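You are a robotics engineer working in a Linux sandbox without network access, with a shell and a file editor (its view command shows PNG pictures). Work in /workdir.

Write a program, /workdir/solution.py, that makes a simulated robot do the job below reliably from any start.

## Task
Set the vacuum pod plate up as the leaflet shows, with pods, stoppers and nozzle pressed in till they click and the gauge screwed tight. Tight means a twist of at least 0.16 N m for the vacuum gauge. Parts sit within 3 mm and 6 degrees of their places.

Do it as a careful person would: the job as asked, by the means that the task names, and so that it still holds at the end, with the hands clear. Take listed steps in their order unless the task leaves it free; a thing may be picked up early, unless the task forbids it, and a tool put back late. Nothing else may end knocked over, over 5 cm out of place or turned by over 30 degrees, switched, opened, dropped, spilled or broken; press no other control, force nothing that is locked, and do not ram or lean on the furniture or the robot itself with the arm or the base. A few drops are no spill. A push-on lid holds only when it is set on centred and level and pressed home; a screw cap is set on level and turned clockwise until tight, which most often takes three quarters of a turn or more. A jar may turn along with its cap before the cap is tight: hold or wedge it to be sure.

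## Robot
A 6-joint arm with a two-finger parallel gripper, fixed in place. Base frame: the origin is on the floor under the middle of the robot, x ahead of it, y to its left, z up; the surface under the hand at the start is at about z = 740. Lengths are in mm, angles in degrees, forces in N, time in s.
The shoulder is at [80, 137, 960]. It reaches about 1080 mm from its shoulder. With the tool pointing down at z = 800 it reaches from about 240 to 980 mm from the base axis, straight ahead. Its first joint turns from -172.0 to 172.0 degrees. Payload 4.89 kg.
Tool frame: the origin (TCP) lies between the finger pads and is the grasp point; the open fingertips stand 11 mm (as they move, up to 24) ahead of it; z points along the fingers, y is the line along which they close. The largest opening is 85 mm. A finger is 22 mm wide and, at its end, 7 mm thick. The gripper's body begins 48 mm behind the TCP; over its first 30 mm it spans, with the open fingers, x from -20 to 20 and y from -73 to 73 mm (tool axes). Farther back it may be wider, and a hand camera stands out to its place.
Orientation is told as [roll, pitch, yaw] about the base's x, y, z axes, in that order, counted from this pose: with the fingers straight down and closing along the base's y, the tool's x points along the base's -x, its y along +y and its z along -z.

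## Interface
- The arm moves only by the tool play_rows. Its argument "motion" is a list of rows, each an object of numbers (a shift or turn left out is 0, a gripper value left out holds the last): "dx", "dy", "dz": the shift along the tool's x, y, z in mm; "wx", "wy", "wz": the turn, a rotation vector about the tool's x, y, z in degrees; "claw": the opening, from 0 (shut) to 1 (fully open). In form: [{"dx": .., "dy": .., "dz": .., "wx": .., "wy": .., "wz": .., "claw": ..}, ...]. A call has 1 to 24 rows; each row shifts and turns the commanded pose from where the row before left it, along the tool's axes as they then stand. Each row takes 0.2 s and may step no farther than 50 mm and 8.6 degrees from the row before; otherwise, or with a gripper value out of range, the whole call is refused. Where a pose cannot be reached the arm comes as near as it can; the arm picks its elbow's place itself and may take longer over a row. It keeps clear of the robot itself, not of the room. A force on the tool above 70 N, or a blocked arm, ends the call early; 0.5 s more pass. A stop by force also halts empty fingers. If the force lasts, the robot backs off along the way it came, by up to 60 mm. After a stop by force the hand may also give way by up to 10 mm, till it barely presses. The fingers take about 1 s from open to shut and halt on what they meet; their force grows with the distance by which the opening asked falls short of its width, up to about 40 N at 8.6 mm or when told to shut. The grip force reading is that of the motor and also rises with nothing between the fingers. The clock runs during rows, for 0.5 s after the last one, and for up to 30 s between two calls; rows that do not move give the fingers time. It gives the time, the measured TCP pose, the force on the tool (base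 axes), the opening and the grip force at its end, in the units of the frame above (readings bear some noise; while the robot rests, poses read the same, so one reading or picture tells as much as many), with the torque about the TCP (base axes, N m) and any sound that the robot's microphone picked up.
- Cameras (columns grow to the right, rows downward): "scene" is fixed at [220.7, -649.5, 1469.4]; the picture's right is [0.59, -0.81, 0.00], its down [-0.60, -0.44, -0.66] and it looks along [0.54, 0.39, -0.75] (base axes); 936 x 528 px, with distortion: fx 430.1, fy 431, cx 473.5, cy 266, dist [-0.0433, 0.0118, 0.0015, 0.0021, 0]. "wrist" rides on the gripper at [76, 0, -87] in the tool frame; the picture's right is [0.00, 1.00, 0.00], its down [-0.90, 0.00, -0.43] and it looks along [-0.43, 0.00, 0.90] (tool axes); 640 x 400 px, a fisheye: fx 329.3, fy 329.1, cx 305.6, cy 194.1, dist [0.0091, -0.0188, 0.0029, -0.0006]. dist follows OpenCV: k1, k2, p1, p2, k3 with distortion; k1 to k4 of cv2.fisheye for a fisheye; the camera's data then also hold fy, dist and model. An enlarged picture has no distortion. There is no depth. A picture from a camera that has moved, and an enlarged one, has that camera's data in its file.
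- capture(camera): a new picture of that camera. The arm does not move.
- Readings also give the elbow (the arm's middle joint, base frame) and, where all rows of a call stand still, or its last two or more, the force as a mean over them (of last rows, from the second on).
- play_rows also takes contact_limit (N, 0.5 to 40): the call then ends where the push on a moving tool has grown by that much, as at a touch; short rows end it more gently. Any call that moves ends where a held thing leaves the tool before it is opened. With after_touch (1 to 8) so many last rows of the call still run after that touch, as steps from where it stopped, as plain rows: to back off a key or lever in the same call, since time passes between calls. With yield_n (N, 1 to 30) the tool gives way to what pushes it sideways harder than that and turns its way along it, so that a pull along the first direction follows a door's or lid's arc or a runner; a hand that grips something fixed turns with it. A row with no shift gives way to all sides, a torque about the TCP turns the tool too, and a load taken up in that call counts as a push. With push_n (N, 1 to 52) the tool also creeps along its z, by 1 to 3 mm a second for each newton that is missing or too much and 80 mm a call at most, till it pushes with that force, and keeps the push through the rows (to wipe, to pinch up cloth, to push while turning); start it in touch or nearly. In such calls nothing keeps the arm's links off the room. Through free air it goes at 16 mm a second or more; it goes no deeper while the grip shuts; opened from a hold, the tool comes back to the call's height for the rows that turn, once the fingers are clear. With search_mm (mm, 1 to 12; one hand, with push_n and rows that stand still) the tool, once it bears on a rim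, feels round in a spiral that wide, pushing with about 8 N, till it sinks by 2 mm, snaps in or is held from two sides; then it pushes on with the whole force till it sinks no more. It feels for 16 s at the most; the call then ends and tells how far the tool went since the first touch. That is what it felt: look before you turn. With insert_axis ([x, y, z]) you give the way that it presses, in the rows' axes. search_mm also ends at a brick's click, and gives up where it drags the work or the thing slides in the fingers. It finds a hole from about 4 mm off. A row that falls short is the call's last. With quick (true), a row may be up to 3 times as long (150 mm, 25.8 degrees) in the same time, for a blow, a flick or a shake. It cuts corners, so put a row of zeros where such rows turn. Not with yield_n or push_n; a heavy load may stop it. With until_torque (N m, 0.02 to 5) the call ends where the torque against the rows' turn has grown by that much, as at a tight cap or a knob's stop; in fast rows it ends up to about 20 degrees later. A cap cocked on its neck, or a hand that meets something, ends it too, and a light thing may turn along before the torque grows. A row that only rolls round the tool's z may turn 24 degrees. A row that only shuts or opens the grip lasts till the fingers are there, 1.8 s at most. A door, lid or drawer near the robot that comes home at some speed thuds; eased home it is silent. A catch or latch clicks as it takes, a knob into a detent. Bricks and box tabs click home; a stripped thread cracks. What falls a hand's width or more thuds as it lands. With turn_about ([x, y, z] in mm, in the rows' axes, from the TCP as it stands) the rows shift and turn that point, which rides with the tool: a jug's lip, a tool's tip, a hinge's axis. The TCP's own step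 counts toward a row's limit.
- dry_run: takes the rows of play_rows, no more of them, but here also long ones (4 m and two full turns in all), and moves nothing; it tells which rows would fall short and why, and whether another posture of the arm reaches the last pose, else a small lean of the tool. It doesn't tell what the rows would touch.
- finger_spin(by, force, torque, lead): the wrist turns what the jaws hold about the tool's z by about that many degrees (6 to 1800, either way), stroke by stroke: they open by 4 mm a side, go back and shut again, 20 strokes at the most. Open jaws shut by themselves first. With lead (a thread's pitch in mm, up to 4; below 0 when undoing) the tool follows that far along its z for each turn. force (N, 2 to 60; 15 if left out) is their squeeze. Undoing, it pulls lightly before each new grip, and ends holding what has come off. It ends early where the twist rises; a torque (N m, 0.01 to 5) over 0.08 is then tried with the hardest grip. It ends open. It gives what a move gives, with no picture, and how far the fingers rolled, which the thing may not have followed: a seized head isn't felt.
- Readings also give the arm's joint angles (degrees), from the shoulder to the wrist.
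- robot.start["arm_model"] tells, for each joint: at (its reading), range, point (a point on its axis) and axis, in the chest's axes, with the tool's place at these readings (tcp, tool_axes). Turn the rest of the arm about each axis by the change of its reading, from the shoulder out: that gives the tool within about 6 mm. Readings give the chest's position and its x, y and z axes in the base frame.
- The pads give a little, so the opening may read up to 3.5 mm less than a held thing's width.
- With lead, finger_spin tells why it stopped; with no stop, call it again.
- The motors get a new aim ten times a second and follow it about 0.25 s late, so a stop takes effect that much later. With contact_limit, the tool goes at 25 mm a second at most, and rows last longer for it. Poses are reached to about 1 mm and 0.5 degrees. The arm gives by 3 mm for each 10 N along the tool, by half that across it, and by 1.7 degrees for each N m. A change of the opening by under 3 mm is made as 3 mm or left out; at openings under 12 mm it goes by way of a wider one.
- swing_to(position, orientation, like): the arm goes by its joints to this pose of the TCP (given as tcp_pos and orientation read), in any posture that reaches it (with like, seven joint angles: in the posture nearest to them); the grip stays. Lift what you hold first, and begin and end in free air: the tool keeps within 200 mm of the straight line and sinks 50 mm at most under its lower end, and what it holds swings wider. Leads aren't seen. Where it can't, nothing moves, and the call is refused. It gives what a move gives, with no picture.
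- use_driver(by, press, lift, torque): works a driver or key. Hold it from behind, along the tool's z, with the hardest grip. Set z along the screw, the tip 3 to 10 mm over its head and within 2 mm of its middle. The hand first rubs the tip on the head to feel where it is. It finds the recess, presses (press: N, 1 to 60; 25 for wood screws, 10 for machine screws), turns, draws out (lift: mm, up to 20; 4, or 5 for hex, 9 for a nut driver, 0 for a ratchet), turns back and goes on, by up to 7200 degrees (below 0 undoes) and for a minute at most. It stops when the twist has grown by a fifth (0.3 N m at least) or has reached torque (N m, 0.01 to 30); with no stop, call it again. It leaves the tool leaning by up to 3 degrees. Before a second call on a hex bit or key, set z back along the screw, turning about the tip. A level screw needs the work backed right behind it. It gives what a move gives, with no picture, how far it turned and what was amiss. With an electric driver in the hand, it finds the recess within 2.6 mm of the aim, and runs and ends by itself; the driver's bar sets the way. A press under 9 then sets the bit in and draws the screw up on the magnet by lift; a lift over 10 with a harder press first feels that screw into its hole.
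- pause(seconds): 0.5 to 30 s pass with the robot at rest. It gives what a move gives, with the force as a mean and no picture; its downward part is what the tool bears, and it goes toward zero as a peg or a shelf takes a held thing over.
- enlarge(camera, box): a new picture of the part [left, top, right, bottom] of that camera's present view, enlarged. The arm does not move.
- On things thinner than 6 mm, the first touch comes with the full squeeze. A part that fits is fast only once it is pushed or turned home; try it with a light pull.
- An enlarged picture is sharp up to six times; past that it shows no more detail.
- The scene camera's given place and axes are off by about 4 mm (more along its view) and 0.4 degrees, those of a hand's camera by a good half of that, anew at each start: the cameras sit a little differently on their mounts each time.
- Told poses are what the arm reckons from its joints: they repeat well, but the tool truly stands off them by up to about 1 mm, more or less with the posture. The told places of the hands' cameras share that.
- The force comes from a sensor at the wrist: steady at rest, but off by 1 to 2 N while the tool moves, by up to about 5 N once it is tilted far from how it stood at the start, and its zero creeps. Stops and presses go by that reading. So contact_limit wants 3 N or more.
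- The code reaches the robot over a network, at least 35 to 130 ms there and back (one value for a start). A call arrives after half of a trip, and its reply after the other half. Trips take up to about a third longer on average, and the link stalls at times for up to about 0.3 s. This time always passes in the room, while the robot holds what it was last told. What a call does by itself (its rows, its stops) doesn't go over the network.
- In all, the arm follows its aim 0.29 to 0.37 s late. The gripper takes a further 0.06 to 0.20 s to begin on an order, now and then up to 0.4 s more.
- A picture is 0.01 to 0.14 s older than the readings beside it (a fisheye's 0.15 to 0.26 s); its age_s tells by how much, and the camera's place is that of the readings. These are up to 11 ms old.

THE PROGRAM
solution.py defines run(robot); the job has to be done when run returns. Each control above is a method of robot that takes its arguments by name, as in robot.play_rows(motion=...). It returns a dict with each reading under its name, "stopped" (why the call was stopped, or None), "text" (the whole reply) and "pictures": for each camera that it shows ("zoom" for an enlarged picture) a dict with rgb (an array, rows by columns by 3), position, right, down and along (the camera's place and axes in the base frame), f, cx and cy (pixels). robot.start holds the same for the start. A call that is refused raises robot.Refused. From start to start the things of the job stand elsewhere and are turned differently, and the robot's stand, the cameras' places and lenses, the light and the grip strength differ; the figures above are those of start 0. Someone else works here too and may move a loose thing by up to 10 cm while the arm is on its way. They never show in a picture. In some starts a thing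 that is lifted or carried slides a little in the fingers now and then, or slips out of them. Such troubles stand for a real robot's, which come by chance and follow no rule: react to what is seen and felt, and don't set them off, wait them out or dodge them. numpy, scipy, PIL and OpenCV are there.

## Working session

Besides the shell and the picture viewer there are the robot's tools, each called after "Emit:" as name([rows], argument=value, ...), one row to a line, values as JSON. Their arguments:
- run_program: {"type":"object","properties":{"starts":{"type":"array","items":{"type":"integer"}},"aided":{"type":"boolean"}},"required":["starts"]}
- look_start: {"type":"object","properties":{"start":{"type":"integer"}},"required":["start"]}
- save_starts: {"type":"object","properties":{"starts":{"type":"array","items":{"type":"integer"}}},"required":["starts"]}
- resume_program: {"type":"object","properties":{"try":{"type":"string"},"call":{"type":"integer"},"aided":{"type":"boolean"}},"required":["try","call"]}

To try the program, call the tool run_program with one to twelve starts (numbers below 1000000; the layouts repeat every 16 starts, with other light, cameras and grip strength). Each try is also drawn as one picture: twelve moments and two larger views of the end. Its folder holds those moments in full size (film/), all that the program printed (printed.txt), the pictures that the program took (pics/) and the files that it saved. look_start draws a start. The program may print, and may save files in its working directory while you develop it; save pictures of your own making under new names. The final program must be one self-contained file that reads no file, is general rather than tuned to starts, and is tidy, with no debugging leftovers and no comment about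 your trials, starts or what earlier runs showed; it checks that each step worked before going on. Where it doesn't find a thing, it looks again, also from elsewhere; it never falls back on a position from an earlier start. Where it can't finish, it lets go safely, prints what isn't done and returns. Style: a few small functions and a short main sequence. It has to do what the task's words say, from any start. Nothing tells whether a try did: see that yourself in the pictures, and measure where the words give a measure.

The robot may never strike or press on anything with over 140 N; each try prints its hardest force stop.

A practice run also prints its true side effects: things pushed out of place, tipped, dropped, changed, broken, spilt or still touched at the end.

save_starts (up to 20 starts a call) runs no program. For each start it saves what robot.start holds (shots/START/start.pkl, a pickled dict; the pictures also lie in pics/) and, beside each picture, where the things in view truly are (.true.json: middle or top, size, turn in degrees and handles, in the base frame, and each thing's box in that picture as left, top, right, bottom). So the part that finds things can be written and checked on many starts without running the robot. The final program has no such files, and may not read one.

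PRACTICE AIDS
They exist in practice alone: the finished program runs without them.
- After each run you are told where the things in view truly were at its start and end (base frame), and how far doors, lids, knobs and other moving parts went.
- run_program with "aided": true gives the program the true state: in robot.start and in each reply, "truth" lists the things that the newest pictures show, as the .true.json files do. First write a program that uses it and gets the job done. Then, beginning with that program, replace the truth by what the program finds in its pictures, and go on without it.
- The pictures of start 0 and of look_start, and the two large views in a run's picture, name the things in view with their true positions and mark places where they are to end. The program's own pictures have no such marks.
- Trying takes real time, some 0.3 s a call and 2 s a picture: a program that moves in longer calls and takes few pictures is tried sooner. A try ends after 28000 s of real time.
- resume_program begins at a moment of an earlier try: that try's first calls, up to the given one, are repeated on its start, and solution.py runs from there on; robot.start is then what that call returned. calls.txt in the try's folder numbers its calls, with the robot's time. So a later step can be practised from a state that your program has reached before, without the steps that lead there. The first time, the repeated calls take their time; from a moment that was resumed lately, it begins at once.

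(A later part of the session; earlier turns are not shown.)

```bash
cd /workdir/dev; cat p1_model.py p2_vision.py p2b_parts.py
```

```text
"""Sets up the vacuum pod plate in the leaflet's order, guided by the hand camera.

Once the plate is found, all places are in its frame: the origin is in the middle of its top,
x runs along it towards the gauge stud, y towards the leaflet, z up. Units: mm, degrees, N.
"""
import itertools
from contextlib import suppress
from dataclasses import dataclass
from functools import cached_property, lru_cache

import cv2
import numpy as np
from numpy.linalg import inv, norm
from scipy.optimize import least_squares
from scipy.spatial.transform import Rotation

# ---------------------------------------------------------------- the parts and the bench

BLUE, RED, GOLD, DARK, WHITE, PLAIN, MIRROR = range(1, 8)


@dataclass(frozen=True)
class Kind:
    """A turned part. Its z axis runs from the end that goes in first to its top."""
    name: str
    count: int
    colour: int
    shape: tuple       # slices: (z from, z to, radius from, radius to, material)
    tilts: tuple       # the tilts at which it comes to rest
    grips: tuple       # (z, width) where the pads can take it
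    bore: float = 0.0

    @property
    def length(self):
        return self.shape[-1][1]

    @property
    def radius(self):
        return max(self.rims)[0]

    @property
    def materials(self):
        return {piece[4] for piece in self.shape} - {PLAIN, MIRROR}

    @cached_property
    def rims(self):
        ends = {(r, z) for z0, z1, r0, r1, _ in self.shape for r, z in ((r0, z0), (r1, z1))}
        return sorted(ends | {(self.bore, z) for _, z in ends if self.bore})


STEM = 14


def stem(tip, side):
    return (0, 1.5, 6.25, 7.7, tip), (1.5, 5, 7.7, 7.7, side), (5, 7.5, 7.7, 7.7, PLAIN), (7.5, STEM, 7.7, 7.7, side)


GAUGE = Kind("gauge", 1, DARK,
             ((0, 11, 12.9, 12.9, GOLD), (11, 14, 20, 23.4, DARK), (14, 31.2, 23.4, 23.4, DARK),
              (31.2, 31.9, 23.4, 22.6, DARK), (31.9, 32, 21.05, 21.05, WHITE)),
             (0, 53, 91, 180), ((22, 47),))
STOPPER = Kind("stopper", 2, RED,
               stem(RED, RED) + ((STEM, 17, 12.4, 12.4, RED), (17, 19, 12.4, 10, RED),
                                 (19, 29.1, 9.95, 9.95, RED), (29.1, 30, 9.95, 9.1, RED)),
               (0, 70, 103, 180), ((25, 20), (15.7, 25)))
POD = Kind("pod", 4, BLUE,
           stem(PLAIN, MIRROR) + ((STEM, 38, 22, 22, BLUE), (38, 42, 22, 26, BLUE), (42, 49.3, 26, 26, BLUE),
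                                  (49.3, 50, 26, 25.3, BLUE), (50, 55.5, 16.3, 16.3, MIRROR),
                                  (55.5, 57, 16.3, 14.8, PLAIN)),
           (0, 82, 180), ((45.7, 52), (24, 44)))
RING = Kind("ring", 4, DARK, ((0, 10, 26, 26, DARK),), (0, 20, 45), ((7, 12),), bore=16.6)
PIN = Kind("pin", 3, GOLD,
           ((0, 1, 4, 5, PLAIN), (1, STEM, 5, 5, MIRROR), (STEM, 72, 8, 8, GOLD), (72, 73, 8, 7, GOLD)),
           (0, 90, 180), ((58, 16), (42, 16), (23, 16), (68, 16), (5, 10)))
NOZZLE = Kind("nozzle", 1, GOLD,
              stem(GOLD, GOLD)
              + ((STEM, 28, 11.9, 11.9, GOLD), (28, 29.5, 11.9, 10.4, GOLD), (29.5, 30.5, 6.2, 6.2, GOLD))
              + tuple((z, z + 5.875, 7.65, 6.15, GOLD) for z in (30.5, 36.375, 42.25, 48.125))
              + ((54, 54.01, 4.3, 4.3, PLAIN),),
              (0, 91, 180), ((22, 24),))
KINDS = (GAUGE, STOPPER, POD, RING, PIN, NOZZLE)

STUD = (128, -62)
STOPPER_PORTS = ((65, 25), (65, -60))
POD_PORTS = ((-95, 25), (-15, 25), (-95, -60), (-15, -60))
PIN_HOLES = ((-95, 90), (-15, 90), (-143, -18))
NOZZLE_PORT = (128, 60)
HOLES = np.array([(*xy, 0) for xy in STOPPER_PORTS + POD_PORTS + (NOZZLE_PORT,) + PIN_HOLES], float)
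HOLE_RADII = (8.0,) * 7 + (5.2,) * 3

TABLE_TOP, BOARD_TOP = -37, -28
ROUGH_TABLE_HEIGHT = 740
SUPPORTS = np.array([[(-620, -430, -200), (1500, 400, TABLE_TOP)],    # table
                     [(-400, -155, -40), (400, 145, BOARD_TOP)],      # board
                     [(-390, -80, -40), (-220, 140, -10)],            # pod rack
                     [(215, 79, -40), (390, 129, -10)],               # small rack
                     [(-160, -110, -40), (160, 110, 0)]], float)      # plate
ROOM = np.array([[(116, -74, 0), (140, -50, 15)],                     # stud
                 [(-211, 159, -40), (211, 353, -34)],                 # leaflet's foot
                 [(-150, 280, -40), (150, 353, 170)],                 # its prop
                 [(-900, -2000, -800), (-605, 600, 1500)],            # side wall
                 [(-900, 372, -800), (1500, 600, 1500)],              # back wall
                 [(-540, 75, 600), (700, 400, 900)],                  # shelf
                 [(-540, 200, 440), (700, 400, 600)],                 # its brackets
                 [(605, -430, -40), (1500, 150, 90)],                 # things on the next bench
                 [(605, 90, -40), (1500, 400, 290)]], float)          # leaflets on it
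LEAFLET_FOOT, LEAFLET_LEAN = (0, 159, TABLE_TOP), 28.6
LEAFLET = np.array([(-211, 0, 0), (211, 6, 308)], float)

# ---------------------------------------------------------------- geometry

X, Y, Z = np.eye(3)


def frame(shift=(0, 0, 0), turn=(0, 0, 0)):
    """4 x 4 poses from shifts and rotation vectors."""
    shift, turn = np.broadcast_arrays(np.asarray(shift, float), np.asarray(turn, float))
    pose = np.tile(np.eye(4), shift.shape[:-1] + (1, 1))
    turns = Rotation.from_rotvec(turn.reshape(-1, 3).copy(), degrees=True)
    pose[..., :3, :3] = turns.as_matrix().reshape(shift.shape + (3,))
    pose[..., :3, 3] = shift
    return pose


def turned(axis, angles):
    return frame(turn=np.multiply.outer(angles, axis))


def from_axes(x, y, z, origin):
    pose = frame(origin)
    pose[..., :3, :3] = np.stack([x, y, z], -1)
    return pose


def turn_of(pose):
    return Rotation.from_matrix(pose[:3, :3]).as_rotvec(degrees=True)


def carry(pose, points):
    return np.atleast_2d(points) @ np.swapaxes(pose[..., :3, :3], -1, -2) + pose[..., None, :3, 3]


def unit(vectors):
    return vectors / np.maximum(norm(vectors, axis=-1, keepdims=True), 1e-9)


def angle(a, b):
    return np.degrees(np.arccos(np.clip(np.sum(unit(a) * unit(b), -1), -1, 1)))


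@lru_cache(None)
def circle(radius, z=0.0, count=48):
    around = np.linspace(0, 2 * np.pi, count, endpoint=False)
    return np.c_[radius * np.cos(around), radius * np.sin(around), np.full(count, z)]


def grid(*axes):
    return np.array(list(itertools.product(*axes)), float)


DOWN = turned(Y, 180)
LEAFLET_POSE = frame(LEAFLET_FOOT, -LEAFLET_LEAN * X)


@dataclass(eq=False)
class Part:
    kind: Kind
    pose: np.ndarray
    match: float = 1.0
    views: tuple = ()      # the pictures that the pose rests on

    @property
    def axis(self):
        return unit(self.pose[:3, 2])

    @property
    def middle(self):
        return self.pose[:3, 3] + self.axis * self.kind.length / 2

    @property
    def tilt(self):
        return angle(self.axis, Z)

    @property
    def skin(self):
        return carry(self.pose, skin(self.kind))

    def distance(self, points):
        """How far the points lie outside the part."""
        offset = points - self.pose[:3, 3]
        along = offset @ self.axis
        out = np.sqrt(np.maximum(np.sum(offset ** 2, -1) - along ** 2, 0))
        inside = np.maximum(self.kind.bore - out, 0)
        gaps = [np.hypot(np.maximum(out - np.interp(along, (z0, z1), (r0, r1)), inside),
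                         np.maximum(np.maximum(z0 - along, along - z1), 0))
                for z0, z1, r0, r1, _ in self.kind.shape]
        return np.min(gaps, 0)


def posed(middle, axis, kind):
    """The pose of a part with that middle and axis; its y axis is level."""
    level = unit(np.cross(Z, axis)) if abs(axis[2]) < 0.99999 else Y
    level = unit(level - axis * (level @ axis))
    return from_axes(np.cross(level, axis), level, axis, middle - axis * kind.length / 2)


@lru_cache(None)
def skin(kind):
    """Points on the part's rims."""
    return np.vstack([circle(r, z, 16) for r, z in kind.rims])


def support_height(point):
    over = np.all((SUPPORTS[:, 0, :2] <= point[:2]) & (point[:2] <= SUPPORTS[:, 1, :2]), 1)
    return SUPPORTS[over, 1, 2].max(initial=TABLE_TOP)


# ---------------------------------------------------------------- the robot's shape

def fingertip(gap):
    """How far the fingertips stand ahead of the TCP at this opening."""
    return np.sqrt(57.15 ** 2 - (gap / 2 - 4.9) ** 2) - 32.0


def mirrored(spheres):
    return np.vstack([spheres, spheres * (1, -1, 1, 1)])


def pad_spheres(gap):
    rim = np.vstack([grid((-11, 11), np.arange(-37, -2, 4.25)), grid(np.linspace(-8.5, 8.5, 5), (0,)),
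                     grid((-3.7, 3.7), (-7, -15, -23, -31))])
    return mirrored(np.array([(x, gap / 2 + y, fingertip(gap) + z, 0) for x, z in rim for y in (0, 7)]))


def linkage_spheres(gap):
    """One finger's back, outer link and inner link."""
    y, z = gap / 2, fingertip(gap)
    back = grid((-4, 4), (y + 9,), z - np.arange(10, 40, 7), (5,))
    outer = np.linspace((y + 21, z - 47), (55 + gap / 12, -66 - gap / 5), 5)
    inner = np.linspace((y + 9, z - 45), (13, -75), 5)
    return np.vstack([back, [(x, *yz, 11) for yz in outer for x in (-7, 7)],
                      [(x, *yz, 9) for yz in inner for x in (-12, 12)]])


PALM = np.vstack([grid((-17, 17), (-16, 0, 16), (-52,), (5,)), grid((0,), (-16, 0, 16), (-70, -86), (24,))])
BODY = np.vstack([PALM,
                  np.c_[circle(28, -108, 10), np.full(10, 14)],              # the housing's rim
                  grid((0,), (0,), np.arange(-130, -280, -24), (46,)),       # housing and last joint
                  [(82, 0, -96, 26), (58, 0, -110, 14)],                     # camera and its strut
                  grid((-43,), (-8, 8), (-90, -108), (19,))])                # box opposite it


@lru_cache(None)
def hand_spheres(gap):
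    return np.vstack([pad_spheres(gap), mirrored(linkage_spheres(gap)), BODY])


def hand_pieces(gap):
    """The convex pieces of the hand that its camera sees."""
    pads, links = pad_spheres(gap), linkage_spheres(gap)
    finger = [np.vstack([pads[pads[:, 1] > 0], links[:10]]), links[10:20], links[20:]]
    return finger + [piece * (1, -1, 1, 1) for piece in finger] + [PALM]


def wrist_of(shoulder, position, z):
    """The wrist's middle and the arm's directions (ahead, sideways, last link) for a tool axis."""
    wrist = position - 242 * z
    span = wrist - shoulder
    heading = (np.arctan2(span[..., 1], span[..., 0])
               - np.arcsin(np.minimum(134 / norm(span[..., :2], axis=-1), 1)))
    ahead = np.stack([np.cos(heading), np.sin(heading), 0 * heading], -1)
    side = np.cross(Z, ahead)
    return wrist, ahead, side, unit(np.cross(z, side))


def posture(shoulder, tools):
    """For each tool pose: is it in easy reach, the last joint's angle, and the links as spheres."""
    x, z = tools[:, :3, 0], tools[:, :3, 2]
    wrist, ahead, side, link = wrist_of(shoulder, tools[:, :3, 3], z)
    knuckle = wrist - 100 * link
    out, up = np.sum((knuckle - shoulder) * ahead, 1), knuckle[:, 2] - shoulder[2]
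    bend = np.arccos(np.clip((out ** 2 + up ** 2 - 425 ** 2 - 392 ** 2) / (2 * 425 * 392), -1, 1))
    lean = np.arctan2(out, up) - np.arctan2(392 * np.sin(bend), 425 + 392 * np.cos(bend))
    elbow = shoulder + 425 * (np.sin(lean)[:, None] * ahead + np.cos(lean)[:, None] * Z)
    roll = np.degrees(np.arctan2(np.sum(np.cross(x, link) * z, 1), -np.sum(x * link, 1)))
    easy = ((bend > np.radians(14)) & (bend < np.radians(150)) & (out > 110) & (abs(roll) < 168)
            & (abs(np.sum(z * side, 1)) < 0.9) & (z[:, 2] < -0.4))
    centres = np.concatenate([np.linspace(elbow, knuckle - 127 * side, 9), [elbow + 137 * side],
                              np.linspace(knuckle - 150 * side, knuckle, 5),
                              np.linspace(knuckle - 25 * link, wrist, 4)]).swapaxes(0, 1)
    return easy, roll, centres, np.r_[np.linspace(75, 55, 9), 75, np.full(9, 52)]


def rolled(shoulder, positions, z, rolls):
    """Tool poses from their positions, z axes and the last joint's angles."""
    link = wrist_of(shoulder, positions, z)[3]
    return from_axes(-link, np.cross(link, z), z, positions) @ turned(Z, rolls)


def block_distance(points, block):
    return norm(np.maximum(np.maximum(block[0] - points, points - block[1]), 0), axis=-1)


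def clearance(centres, radii, parts, blocks=np.vstack([SUPPORTS, ROOM]), horizon=30.0):
    """For each set of spheres, how near it comes to the bench, the room and the parts."""
    low, high = (centres - radii[:, None]).min((0, 1)) - horizon, (centres + radii[:, None]).max((0, 1)) + horizon
    gap = block_distance(carry(inv(LEAFLET_POSE), centres), LEAFLET)
    for block in blocks:
        if np.all(block[0] < high) and np.all(block[1] > low):
            gap = np.minimum(gap, block_distance(centres, block))
    for part in parts:
        near = norm(centres - part.middle, axis=-1) - radii < horizon + 45
        gap[near] = np.minimum(gap[near], part.distance(centres[near]) - 1.0)
    return np.minimum((gap - radii).min(1), horizon)


# ---------------------------------------------------------------- pictures

def ramp(values, low, high):
    return np.clip((values - low) / (high - low), 0, 1)


def sample(image, pixels):
    pixels = pixels.astype(np.float32)
    return cv2.remap(image, pixels[..., 0], pixels[..., 1], cv2.INTER_LINEAR)


def fill(image, pixels, value):
    cv2.fillConvexPoly(image, cv2.convexHull(np.int32(np.clip(pixels, -3e4, 3e4) * 16 + 0.5)), value, cv2.LINE_8, 4)


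def camera_pose(picture):
    pose = from_axes(picture["right"], picture["down"], picture["along"], picture["position"])
    return frame(pose[:3, 3], turn_of(pose))


def recent(method):
    """A large property, kept for the last few objects only."""
    return property(lru_cache(4)(method))


class View:
    """An enlarged picture, the pose of the camera that took it, and the hand's pieces before it."""

    def __init__(self, picture, pose, grey=128.0, hand=()):
        self.raw, self.grey = picture["rgb"], grey
        self.f, self.centre = picture["f"], np.array([picture["cx"], picture["cy"]])
        self.pose, self.hand = pose, hand

    @property
    def eye(self):
        return self.pose[:3, 3]

    @recent
    def rgb(self):
        return self.raw / np.float32(self.grey)

    @recent
    def free(self):
        """1 where the hand does not hide the scene."""
        free = np.ones(self.raw.shape[:2], np.float32)
        for spheres in self.hand:
            outlines = spheres[:, None, :3] + (spheres[:, None, 3:] + 1.0) * circle(1, count=8) @ self.pose[:3, :3].T
            fill(free, self.pixels(outlines.reshape(-1, 3)), 0)
        return free

    @recent
    def colours(self):
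        """For each material, how much every pixel looks like it (0 to 1)."""
        r, g, b = cv2.split(cv2.GaussianBlur(self.rgb, (0, 0), 0.8) + 0.03)
        shade = (g + b) / 2
        span = int(np.clip(self.f * 45 / (self.eye[2] - TABLE_TOP), 9, 301))
        light = np.minimum(cv2.blur(cv2.dilate(shade, np.ones((span, span))), (span, span)), 1.25)
< truncated lines 374-437 >
...ons(holes[:7], 2):
        spans = spots[None, :] - spots[:, None]
        for i, j in np.argwhere(abs(abs(spans) - abs(b - a)) < 5):
            misses = abs((spots[i] + (holes - a) * spans[i, j] / (b - a))[:, None] - spots)
            hit = misses.min(1) < 5
            if hit.sum() > best:
                best, best_pairs = hit.sum(), (holes[hit], spots[misses.argmin(1)[hit]])
    if best < 8:
        return None
    model, seen = best_pairs
    turn = np.angle(np.sum((seen - seen.mean()) * np.conj(model - model.mean())))
    origin = seen.mean() - model.mean() * np.exp(1j * turn)
    return frame((origin.real, origin.imag, 0), np.degrees(turn) * Z)


def hole_pixels(view, slack):
    """The holes whose whole rims show within `slack` of their places, and the pixels of their middles."""
    grey, outward, spots, found = view.rgb.mean(2), circle(1), dark_spots(view), []
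    for hole, radius in zip(HOLES, HOLE_RADII):
        near = spots[abs(spots - complex(*hole[:2])) < slack]
        if not len(near):
            continue
        middle = np.array([near[0].real, near[0].imag, 0])
        for reach in (3.5, 2.0, 1.2):
            steps = np.linspace(-reach, reach, 25)
            profiles = sample(grey, view.pixels(middle + outward[:, None] * (radius + steps[:, None])))
            offsets = peaks(slopes(np.log(profiles + 0.8)), steps)[0]
            rim = least_squares(lambda v: outward[:, :2] @ v[:2] + v[2] - offsets, np.zeros(3),
                                loss="cauchy", f_scale=reach / 6)
            middle[:2] += rim.x[:2]
        if np.mean(abs(rim.fun) < 0.3) > 0.85 and abs(rim.x[2]) < 0.5:
            found.append((*hole, *view.pixels(middle)))
    return np.hsplit(np.reshape(found, (-1, 5)), [3])


# ---------------------------------------------------------------- finding parts in pictures

FAIR_MATCH, GOOD_MATCH = 0.6, 0.7


def paint(part, eye, pixels, shape):
    """The part's materials as seen from `eye`; `pixels` projects points into the picture."""
    def hull(image, value, *rims):
        fill(image, pixels(carry(part.pose, np.vstack([circle(*rim) for rim in rims]))), value)
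        return image

    labels, level = np.zeros(shape, np.uint8), carry(inv(part.pose), eye)[0, 2]
    for z0, z1, r0, r1, material in sorted(part.kind.shape, key=lambda s: min(level - s[0], s[1] - level)):
        hull(labels, material, (r0, z0), (r1, z1))
    if part.kind.bore:
        near, far = (hull(np.zeros_like(labels), 1, (part.kind.bore, z)) for z in (0, part.kind.length))
        labels[near & far > 0] = 0
    return labels


class Patch:
    """The colours round a point of a view, at a pixel for each millimetre."""
    SIZE = 200

    def __init__(self, view, point, kind):
        self.view, self.zoom = view, 1 / view.scale(point)
        self.shift = self.SIZE / 2 - view.pixels(point) * self.zoom
        self.free = self.cut(view.free)
        self.colours = {material: self.cut(view.colours[material]) * self.free for material in kind.materials}

    def cut(self, image):
        return cv2.warpAffine(image, np.c_[np.eye(2) * self.zoom, self.shift], (self.SIZE, self.SIZE))

    def likeness(self, part, slack):
        """How well the part explains the colours, and the shift across the view at which it does so best."""
        def total(image, region):
            window = image[top - slack:bottom + slack, left - slack:right + slack]
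            return cv2.matchTemplate(window, region, cv2.TM_CCORR) if window.min() < 0.99 else region.sum()

        def mean(image, region):
            region = np.float32(region)
            return total(image, region) / np.maximum(total(self.free, region), 0.6 * region.sum() + 1e-3)

        def pixels(points):
            return self.view.pixels(points) * self.zoom + self.shift

        corners = pixels(part.skin).min(0) - 4, pixels(part.skin).max(0) + 5
        (left, top), (right, bottom) = np.int32(np.clip(corners, slack, self.SIZE - slack))
        if min(right - left, bottom - top) < 8:
            return 0.0, np.zeros(3)
        labels = paint(part, self.view.eye, lambda points: pixels(points) - (left, top), (bottom - top, right - left))
        own, areas = labels == part.kind.colour, {material: np.sum(labels == material) for material in self.colours}
        scores = np.ones((2 * slack + 1,) * 2) - mean(
            self.colours[part.kind.colour], cv2.dilate(np.uint8(own), np.ones((7, 7))) > (own | (labels == MIRROR)))
        for material in filter(areas.get, areas):
            share = areas[material] / sum(areas.values())
            scores *= np.maximum(mean(self.colours[material], labels == material), 0.001) ** share
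        row, column = np.unravel_index(scores.argmax(), scores.shape)
        return scores.max(), self.view.pose[:3, :2] @ (column - slack, row - slack)


def outline(part, view):
    """Points on the part's visible colour edges, the edges' normals, and the materials either side."""
    kind, eye = part.kind, carry(inv(part.pose), view.eye)[0]
    points = [circle(r, z, int(4 * r)) for r, z in kind.rims]
    tangents = [np.cross(Z, rim) for rim in points]
    for (z0, z1, r0, r1, _), side in itertools.product(kind.shape, (-1, 1)):
        around = np.arctan2(eye[1], eye[0]) + side * np.arccos(np.clip(
            (r0 + (r1 - r0) * (eye[2] - z0) / (z1 - z0)) / norm(eye[:2]), -1, 1))
        ends = np.array([(r * np.cos(around), r * np.sin(around), z) for r, z in ((r0, z0), (r1, z1))])
        points.append(np.linspace(*ends, int((z1 - z0) / 1.5) + 2)[1:-1])
        tangents.append(np.tile(ends[1] - ends[0], (len(points[-1]), 1)))
    points, tangents = np.vstack(points), np.vstack(tangents)
    pixels = view.pixels(carry(part.pose, points))
    normals = unit(view.pixels(carry(part.pose, points + 0.1 * unit(tangents))) - pixels) @ [[0, 1], [-1, 0]]
    zoom = 6 / view.scale(part.middle)
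    shift = 300 - view.pixels(part.middle) * zoom
    labels = paint(part, view.eye, lambda p: view.pixels(p) * zoom + shift, (600, 600))
    sides = np.array([labels[tuple(np.clip(np.int32(pixels * zoom + shift + k * normals + 0.5), 0, 599).T[::-1])]
                      for k in (-1.6, 1.6)])
    shown = (sides[0] != sides[1]) & (sides.max(0) != MIRROR) & (sample(view.free, pixels[None])[0] > 0.99)
    return points[shown], normals[shown], sides[:, shown]


def find_edges(part, view, reach):
    """Outline points, normals, where the picture has each edge, and how distinct it is there."""
    points, normals, sides = outline(part, view)
    if len(points) < 10:
        return points, normals, normals, np.zeros(len(points))
    pixels, scale = view.pixels(carry(part.pose, points)), view.scale(part.middle)
    steps = np.linspace(-1, 1, 25) * max(reach * scale, 3)
    across = pixels[:, None] + normals[:, None] * steps[:, None]
    tints = np.log(sum(sample(view.rgb, across + k * normals[:, None, ::-1] * (1, -1)) for k in (-1.5, 0, 1.5)) + 0.6)
    change = slopes(tints)
    evidence = norm(change, axis=2) / (steps[1] - steps[0]) * max(0.3 * scale, 1)
    if reach > 1.6:
        expected = sum(np.subtract(*np.float32(sides == m))[:, None] * sample(view.colours[m], across)
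                       for m in set(sides.ravel()))
        evidence *= 0.3 + ramp(-slopes(expected), 0, 0.1)
    offsets, strength = peaks(evidence, steps)
    hidden = sample(view.free, across).min(1) < 0.5
    return points, normals, pixels + normals * offsets[:, None], ramp(strength, 0.02, 0.08) * ~hidden


def fit(part, views, reaches=(5, 3, 2, 1.5, 1), spread=(8, 15)):
    """The part, moved so that its outline lies on the edges in the views.

    `spread` is how far (mm, degrees) it may be expected to be from where it is given.
    """
    start, change = part, np.zeros(6)
    about = frame(start.middle)
    moved = lambda v: about @ frame(v[..., :3], v[..., 3:]) @ inv(about) @ start.pose
    prior = np.diag(1 / np.repeat(spread, 3))
    for reach in reaches:
        edges = [(view, *find_edges(part, view, reach)) for view in views]
        for _ in range(3):
            poses = moved(change + np.vstack([np.zeros(6), 0.01 * np.eye(6)]))
            misses = np.hstack([np.sum((view.pixels(carry(poses, points)) - seen) * normals, 2)
                                / view.scale(part.middle) for view, points, normals, seen, _ in edges])
            trust = np.hstack([edge[4] for edge in edges]) / (1 + (misses[0] / (0.25 * reach)) ** 2)
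            rates = (misses[1:] - misses[0]).T / 0.01
            change -= np.linalg.lstsq(np.vstack([rates * trust[:, None] ** 0.5, prior]),
                                      np.r_[misses[0] * trust ** 0.5, prior @ change], rcond=None)[0]
        part = Part(part.kind, moved(change))
    if part.kind is RING and part.tilt > 90:
        part = Part(RING, part.pose @ frame(RING.length * Z, 180 * Y))
    return Part(part.kind, part.pose, min(agreement(part, view) for view in views), tuple(views))


def on_edges(part, view):
    """The share of the part's outline that lies on edges in the view."""
    points, _, seen, distinct = find_edges(part, view, 1.5)
    if len(points) < 10:
        return 0.0
    misses = norm(view.pixels(carry(part.pose, points)) - seen, axis=1)
    return np.mean(distinct * ramp(misses / max(0.5 * view.scale(part.middle), 1), 2, 1))


def agreement(part, view):
    """How well the view bears the part out, by its outline and its colours (0 to 1)."""
    return float(np.sqrt(on_edges(part, view) * max(Patch(view, part.middle, part.kind).likeness(part, 1)[0], 0)))


def axes_at(tilts):
    return np.vstack([turned(Z, np.arange(0, 360, 360 / max(round(20 * np.sin(np.radians(tilt))), 1)))[:, :3, :3]
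                      @ turned(Y, tilt)[:3, 2] for tilt in tilts])


@lru_cache(None)
def attitudes(kind):
    """Axes that the part may have at rest, each with the height of its middle over what it rests on."""
    return [(axis, -carry(posed(np.zeros(3), axis, kind), skin(kind))[:, 2].min()) for axis in axes_at(kind.tilts)]


def resting(view, pixel, kind, axis, height):
    """The part with that axis whose middle shows at the pixel, on the bench or with its stem in a hole."""
    for level in sorted(SUPPORTS[:, 1, 2], reverse=True):
        sunk = level > BOARD_TOP and axis[2] > 0.99 and kind not in (RING, GAUGE)
        plane = frame((level + height - STEM * sunk) * Z)
        middle = carry(plane, view.onto(pixel, plane))[0]
        if support_height(middle) >= level:
            break
    return Part(kind, posed(middle, axis, kind))


def readings(view, pixel, kinds):
    """The few parts that best explain what the view shows at that pixel."""
    guesses = []
    for kind in kinds:
        patch = Patch(view, resting(view, pixel, kind, X, kind.radius).middle, kind)
        for attitude in attitudes(kind):
            part = resting(view, pixel, kind, *attitude)
            score, shift = patch.likeness(part, 18)
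            if score > 0.4:
                guesses.append(resting(view, view.pixels(part.middle + shift), kind, *attitude))
                guesses[-1].match = score
    tried = []
    for guess in sorted(guesses, key=credit, reverse=True):
        if len(tried) < 4 and all(guess.kind != t.kind or angle(guess.axis, t.axis) > 30 for t in tried):
            tried.append(guess)
    return [fit(guess, [view]) for guess in tried]


def leaning(kind, views, point):
    """The part, propped up any way at all, that best explains what two views show near the point."""
    patches, guesses = [Patch(view, point, kind) for view in views], []
    eyes = np.array([view.eye for view in views])
    for axis in axes_at(range(0, 181, 18)):
        scores, shifts = zip(*(patch.likeness(Part(kind, posed(point, axis, kind)), 24) for patch in patches))
        rays = unit(point + np.array(shifts) - eyes)
        ends = eyes + rays * np.linalg.lstsq(rays.T * (1, -1), eyes[1] - eyes[0], rcond=None)[0][:, None]
        guesses.append(Part(kind, posed(ends.mean(0), axis, kind), np.prod(scores) - 0.02 * norm(ends[1] - ends[0])))
    return best_of(fit(guess, views) for guess in sorted(guesses, key=lambda guess: -guess.match)[:5])


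def best_of(parts):
    return max(parts, key=lambda part: part.match)


def credit(part):
    """A standing pin seen aslant looks like a lying one, and is the safer one to believe in."""
    return part.match + 0.15 * (part.kind is PIN and part.tilt < 10)


def is_credible(view, part):
    """Rules out the stud, parts that are half hidden, and dark edges that look like a ring from its side."""
    if part.kind.colour == GOLD and norm(part.middle[:2] - STUD) < 15:
        return False
    return view.shows(part) > 0.8 and (part.kind is not RING or abs(unit(view.eye - part.middle) @ part.axis) > 0.5)


def blobs(view, colour, scale):
    """Where the view has that colour, with holes filled; white discs of a dial's size count as dark."""
    mask = np.uint8(view.colours[colour] * view.free > 0.4)
    if colour == DARK:
        _, labels, stats, _ = cv2.connectedComponentsWithStats(np.uint8(view.colours[WHITE] > 0.9), connectivity=4)
        mask |= abs(np.log(stats[labels, cv2.CC_STAT_AREA] / (1200 * scale ** 2))) < 0.8
    for border in cv2.findContours(mask, cv2.RETR_LIST, cv2.CHAIN_APPROX_SIMPLE)[0]:
        if cv2.contourArea(border) < 2500 * scale ** 2:
            cv2.fillPoly(mask, [border], 1)
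    return mask


def detect(view):
    """All parts that the view shows on the bench."""
    height, width = view.free.shape
    pixels = np.dstack(np.meshgrid(np.arange(width), np.arange(height)))
    ground, print_ = view.onto(pixels, frame(-15 * Z)), view.onto(pixels, LEAFLET_POSE @ turned(X, 90))
    searched = (view.free * (abs(ground[..., 0]) < 590) * (abs(ground[..., 1] + 35) < 370)
                * ((abs(print_[..., 0]) > LEAFLET[1, 0]) | (print_[..., 1] < 35) | (print_[..., 1] > LEAFLET[1, 2])))
    scale, found = view.scale(ground[height // 2, width // 2]), []
    for colour, size, least in ((BLUE, 12, 0.35), (RED, 7, 0.35), (GOLD, 8, 0.3), (DARK, 14, 0.55)):
        span = (int(2.4 * size * scale) | 1,) * 2
        left = cv2.blur(cv2.blur(np.float32(blobs(view, colour, scale) * searched), span), span)
        for _ in range(14):
            if left.max() < least:
                break
            pixel = np.array(cv2.minMaxLoc(left)[3], float)
            cv2.circle(left, np.int32(pixel), int(19 * scale), 0, cv2.FILLED)
            kinds = [kind for kind in KINDS if colour in kind.materials]
            part = max(readings(view, pixel, kinds), key=credit, default=None)
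            if part and part.match > FAIR_MATCH:
                fill(left, view.pixels(part.skin), 0)
                if is_credible(view, part):
                    found.append(part)
    return [part for part in found if not any(other.kind.colour == part.kind.colour and other.match > part.match
                                              and view.covers(other, part.middle) for other in found)]
```

```bash
cd /workdir/dev; cat p2_vision.py | sed -n 55,130p; cat p3_arm.py; cat p6_bench.py
```

```text
        """For each material, how much every pixel looks like it (0 to 1)."""
        r, g, b = cv2.split(cv2.GaussianBlur(self.rgb, (0, 0), 0.8) + 0.03)
        shade = (g + b) / 2
        span = int(np.clip(self.f * 45 / (self.eye[2] - TABLE_TOP), 9, 301))
        light = np.minimum(cv2.blur(cv2.dilate(shade, np.ones((span, span))), (span, span)), 1.25)
        neutral = ramp(abs(r - b) / (r + b), 0.36, 0.16)
        maps = np.zeros((MIRROR + 1, *shade.shape), np.float32)
        maps[BLUE] = ramp((b - r) / (b + r), 0.08, 0.32)
        maps[RED] = ramp((r - g) / (r + g), 0.25, 0.48)
        maps[GOLD] = ramp((g - b) / (g + b), 0.29, 0.43)
        maps[DARK] = ramp(shade / light, 0.65, 0.35) * neutral
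        maps[WHITE] = ramp(shade / light, 0.6, 0.85) * neutral
        return maps

    def shows(self, part):
        """The share of the part that is in the picture and not behind the hand."""
        return sample(self.free, self.pixels(part.skin[None])).mean()

    def covers(self, part, point):
        hull = cv2.convexHull(np.float32(self.pixels(part.skin)))
        return cv2.pointPolygonTest(hull, tuple(self.pixels(point)), False) > 0

    def scale(self, point):
        """Pixels for each millimetre at the point."""
        return self.f / max((point - self.eye) @ self.pose[:3, 2], 1.0)

    def pixels(self, points):
        local = (points - self.pose[:3, 3]) @ self.pose[:3, :3]
        return local[..., :2] / np.maximum(local[..., 2:], 1.0) * self.f + self.centre

    def onto(self, pixels, plane):
        """Where the pixels' rays meet the xy plane of the pose `plane`, in that pose's axes."""
        camera = inv(plane) @ self.pose
        rays = (pixels - self.centre) / self.f @ camera[:3, :2].T + camera[:3, 2]
        reach = -camera[2, 3] / rays[..., 2:]
        return camera[:3, 3] + rays * np.where(reach > 0, reach, 1e5)


def slopes(profiles):
    return np.gradient(cv2.GaussianBlur(profiles, (7, 1), 1.2), axis=1)


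def peaks(values, steps):
    """Where each row peaks, near peaks first, and how high."""
    best = np.argmax((values * (1 - 0.5 * (steps / steps[-1]) ** 2))[:, 1:-1], 1) + 1
    before, peak, after = (values[np.arange(len(best)), best + k] for k in (-1, 0, 1))
    fine = np.clip(0.5 * (after - before) / np.maximum(2 * peak - before - after, 1e-6), -0.5, 0.5)
    return steps[best] + fine * (steps[1] - steps[0]), peak


# ---------------------------------------------------------------- finding the plate

def dark_spots(view, middle=(0, 0), reach=190):
    """Small dark spots on the level of the plate's top, as complex numbers x + iy."""
    xs, ys = np.meshgrid(middle[0] + np.arange(-reach, reach, 2.0), middle[1] + np.arange(-reach, reach, 2.0))
    level = sample(view.rgb.mean(2), view.pixels(np.dstack([xs, ys, 0 * xs])))
    level = np.log(cv2.GaussianBlur(level, (0, 0), 1.2) + 0.08)
    around = np.min([np.roll(level, (round(y), round(x)), (0, 1)) for x, y, _ in circle(7.5, count=12)], 0)
    depth = around - level
    spots = np.flatnonzero((depth == cv2.dilate(depth, np.ones((9, 9)))) & (depth > 0.12))
    return (xs + 1j * ys).ravel()[spots[np.argsort(-depth.ravel()[spots])[:70]]]


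def spot_plate(view):
    """The plate's pose from the pattern of its holes, or None."""
    middle = view.onto(np.array(view.rgb.shape[1::-1]) / 2, frame())
    spots, holes = dark_spots(view, middle, 600), HOLES[:, 0] + 1j * HOLES[:, 1]
    best, best_pairs = 0, None
    for a, b in itertools.combinations(holes[:7], 2):
        spans = spots[None, :] - spots[:, None]
        for i, j in np.argwhere(abs(abs(spans) - abs(b - a)) < 5):
            misses = abs((spots[i] + (holes - a) * spans[i, j] / (b - a))[:, None] - spots)
            hit = misses.min(1) < 5
            if hit.sum() > best:
                best, best_pairs = hit.sum(), (holes[hit], spots[misses.argmin(1)[hit]])
    if best < 8:


# ---------------------------------------------------------------- the arm and its camera

class Setback(Exception):
    """A step did not work out."""


TROUBLES = (Setback, ValueError, cv2.error)     # a picture that makes no sense is a setback, too


def tool_pose(reading):
    turn = Rotation.from_euler("xyz", reading["orientation"], degrees=True).as_rotvec(degrees=True)
    return frame(reading["tcp_pos"], turn) @ DOWN


def as_row(step, **extra):
    return dict(zip(("dx", "dy", "dz", "wx", "wy", "wz"), map(float, (*step[:3, 3], *turn_of(step)))), **extra)


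STILL = {"dz": 0.0}
FULL_GAP = 85
STIFFNESS = 2.4     # N for each mm that the tool is held back


class Arm:
    """The robot, with all poses in the plate's frame."""

    def __init__(self, robot):
        self.robot = robot
        self.base = frame((0, 0, TABLE_TOP - ROUGH_TABLE_HEIGHT))
        self.lens = robot.start["pictures"]["wrist"]
        self.told_mount = inv(tool_pose(robot.start)) @ camera_pose(self.lens)
        self.mount = self.told_mount
        self.shoulder_in_base = np.add(robot.start["chest position"], robot.start["arm_model"]["point"][0])
        self.grey = 128.0       # the plate's colour in the hand camera
        self.grasp = None       # what the fingers hold, and how
        self.heard = ""
        self.note(robot.start)

    def note(self, reading):
        self.reading, self.in_base, self.gap = reading, tool_pose(reading), reading["finger_gap"]
        self.heard += str(reading.get("heard", ""))
        return reading

    @property
    def pose(self):
        return self.base @ self.in_base

    @property
    def shoulder(self):
        return carry(self.base, self.shoulder_in_base)[0]

    def call(self, control, **arguments):
        try:
            return getattr(self.robot, control)(**arguments)
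        except self.robot.Refused as refusal:
            raise Setback(f"{control} was refused: {refusal}") from refusal

    def play(self, rows, **options):
        """Plays the rows; tells whether they ran to their end."""
        for first in range(0, len(rows), 24):
            if self.note(self.call("play_rows", motion=rows[first:first + 24], **options))["stopped"]:
                return False
        return True

    def follow(self, poses, gap=None, rest=0, **options):
        poses = [self.pose, *poses]
        claw = {} if gap is None else {"claw": gap / FULL_GAP}
        return self.play([as_row(inv(a) @ b, **claw) for a, b in zip(poses, poses[1:])] + [STILL] * rest, **options)

    def slide(self, goal, step=20.0, **options):
        """Moves straight to a near pose."""
        way = inv(self.pose) @ goal
        count = int(max(norm(way[:3, 3]) / step, norm(turn_of(way)) / 6)) + 1
        shares = np.arange(1, count + 1)[:, None] / count
        return self.follow(self.pose @ frame(shares * way[:3, 3], shares * turn_of(way)), **options)

    def set_gap(self, gap):
        self.play([{"claw": gap / FULL_GAP}])

    def spin(self, **options):
        return self.note(self.call("finger_spin", **options))

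    def photograph(self, point=None, radius=None, box=None):
        """An enlarged picture from the hand camera, of a box or of what lies round a point."""
        lens = self.lens
        height, width = lens["rgb"].shape[:2]
        if box is None:
            local = carry(inv(self.pose @ self.mount), point)[0]
            pixel = (lens["cx"], lens["cy"]) + unit(local[:2]) * lens["f"] * np.radians(angle(local, Z))
            half = np.clip(lens["f"] * np.arctan(radius / norm(local)), 54, height / 2)
            pixel = np.clip(pixel, half, (width - half, height - half))
            box = (*(pixel - half), *(pixel + half))
        picture = self.call("enlarge", camera="wrist", box=[int(round(v)) for v in box])["pictures"]["zoom"]
        self.in_base = camera_pose(picture) @ inv(self.told_mount)
        hand = [np.c_[carry(self.pose, piece[:, :3]), piece[:, 3]] for piece in hand_pieces(self.gap)]
        return View(picture, self.pose @ self.mount, self.grey, hand)


# ---------------------------------------------------------------- keeping track of the parts

SURVEY_SPOTS = grid((-440, -220, 0, 220, 440), (-210, 0, 200), (-25,))


class Bench:
    """Where the loose parts lie, and which places on the plate are done."""

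    def __init__(self):
        self.loose = []
        self.fitted = {}
        self.mishaps = []       # tool poses at which a grasp has failed

    @property
    def parts(self):
        return self.loose + list(self.fitted.values())

    def besides(self, part):
        return [other for other in self.parts if other is not part]

    def nearest(self, kind, point, within=np.inf):
        near = [part for part in self.loose if part.kind is kind and norm(part.middle - point) < within]
        return min(near, key=lambda part: norm(part.middle - point), default=None)

    def missing(self, kind):
        return max(kind.count - sum(part.kind is kind for part in self.parts), 0)

    def is_fitted(self, view, seen):
        return any(part.kind.colour == seen.kind.colour and view.covers(part, seen.middle)
                   for part in self.fitted.values())

    def observe(self, view):
        """Brings the list of loose parts up to date with a picture."""
        for seen in detect(view):
            if self.is_fitted(view, seen):
                continue
            known = self.nearest(seen.kind, seen.middle, 20)
            if known:
                self.loose.remove(known)
                other_view = max(known.views, default=view,
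                                 key=lambda old: parallax(old, view, seen.middle) * old.scale(seen.middle))
                both = best_of(fit(start, [other_view, view]) for start in (known, seen))
                seen = both if both.match > max(FAIR_MATCH, 0.8 * seen.match) else seen
            self.loose.append(seen)
        for part in self.loose:
            hidden = any(view.covers(other, part.middle) for other in self.besides(part) if is_sure(other))
            unseen = view.shows(part) > 0.95 and not hidden and view not in part.views
            if unseen and not (is_sure(part) and match_in_place(part, view) > 0.5):
                part.match *= 0.55
        self.loose = [part for part in self.loose if part.match > 0.28]
        debug("observed", *[brief(p) for p in self.loose if view in p.views])

    def settle(self, part):
        """Enters a part that is now known for sure, in place of all earlier readings of it."""
        def same(old):
            if is_sure(old) or not old.views:
                return old.kind is part.kind and norm(old.middle - part.middle) < 12
            return old.kind.colour == part.kind.colour and old.views[0].covers(part, old.middle)

        self.loose = [old for old in self.loose if not same(old)] + [part]


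def parallax(a, b, point):
    return angle(a.eye - point, b.eye - point)


def match_in_place(part, view):
    return fit(part, [view], (2, 1), (1, 2)).match


def is_sure(part):
    """Has it been seen from two sides, or been put there by the hand?"""
    return part.match > FAIR_MATCH and (not part.views or parallax(part.views[0], part.views[-1], part.middle) > 12)


def confirm(arm, bench):
    """Takes a close look at each part that is in doubt."""
    for _ in range(20):
        doubtful = [part for part in bench.loose if not is_sure(part)]
        if not doubtful:
            return
        part = min(doubtful, key=lambda part: norm(part.middle - arm.pose[:3, 3]))
        with suppress(*TROUBLES):
            view = look_at(arm, bench, part.middle, part.views)
            bench.observe(view)
            known = filter(is_sure, bench.loose)
            if part.views and not any(part.views[0].covers(other, part.middle) for other in known):
                propped = leaning(part.kind, [part.views[0], view], part.middle)
                debug("leaning?", brief(propped))
                if propped.match > GOOD_MATCH and is_sure(propped) and not bench.is_fitted(view, propped):
                    bench.settle(propped)
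        part.match *= 0.7
        bench.loose = [part for part in bench.loose if part.match > 0.28]


def survey(arm, bench, kinds, first=None):
    """Looks over the bench, beginning near `first`, till all parts of these kinds are known."""
    for slant in (0, 28):
        spots = [] if first is None else [np.r_[first[:2], -25]]
        spots += [spot for spot in SURVEY_SPOTS if abs(spot[0]) > 100 or spot[1] < 100]
        here = arm.pose[:3, 3] if first is None else first
        while spots and any(map(bench.missing, kinds)):
            here = spots.pop(np.argmin([norm(spot - here) for spot in spots]))
            with suppress(*TROUBLES):
                move_to_see(arm, here, 370, slant, bench.parts)
                bench.observe(arm.photograph(here, 280))
            if not (spots and any(map(bench.missing, kinds))):
                confirm(arm, bench)


def look_at(arm, bench, point, earlier):
    """A close picture of what lies round the point, from another side than the earlier ones."""
    move_to_see(arm, point, 250, 22, bench.parts, earlier)
    return arm.photograph(point, 125)


def measure(arm, bench, part):
    """The part's pose from two close pictures that agree."""
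    kind, point, views = part.kind, part.middle, []
    for _ in range(5):
        views.append(look_at(arm, bench, point, views))
        bench.observe(views[-1])
        part = bench.nearest(kind, point, 130)
        if part is None:
            break
        point, pair = part.middle, views[-2:]
        if parallax(pair[0], pair[-1], point) > 28 - 4 * len(views):
            refit, *rivals = (fit(start, pair) for start in (part, *readings(pair[1], pair[1].pixels(point), [kind])))
            if refit.match < GOOD_MATCH or min(abs(refit.tilt - tilt) for tilt in kind.tilts) > 8:
                rivals.append(leaning(kind, pair, point))
            best = max([refit, *rivals], key=lambda rival: rival.match + 0.03 * (rival is refit))
            if best is not refit: debug("RIVAL", brief(refit), brief(best))  # debug
            if best.match > FAIR_MATCH and not bench.is_fitted(pair[1], best):
                bench.loose.remove(part)
                bench.settle(best)
                return best
    if part:
        bench.loose.remove(part)
    raise Setback(f"the {kind.name} is not where it was")
```

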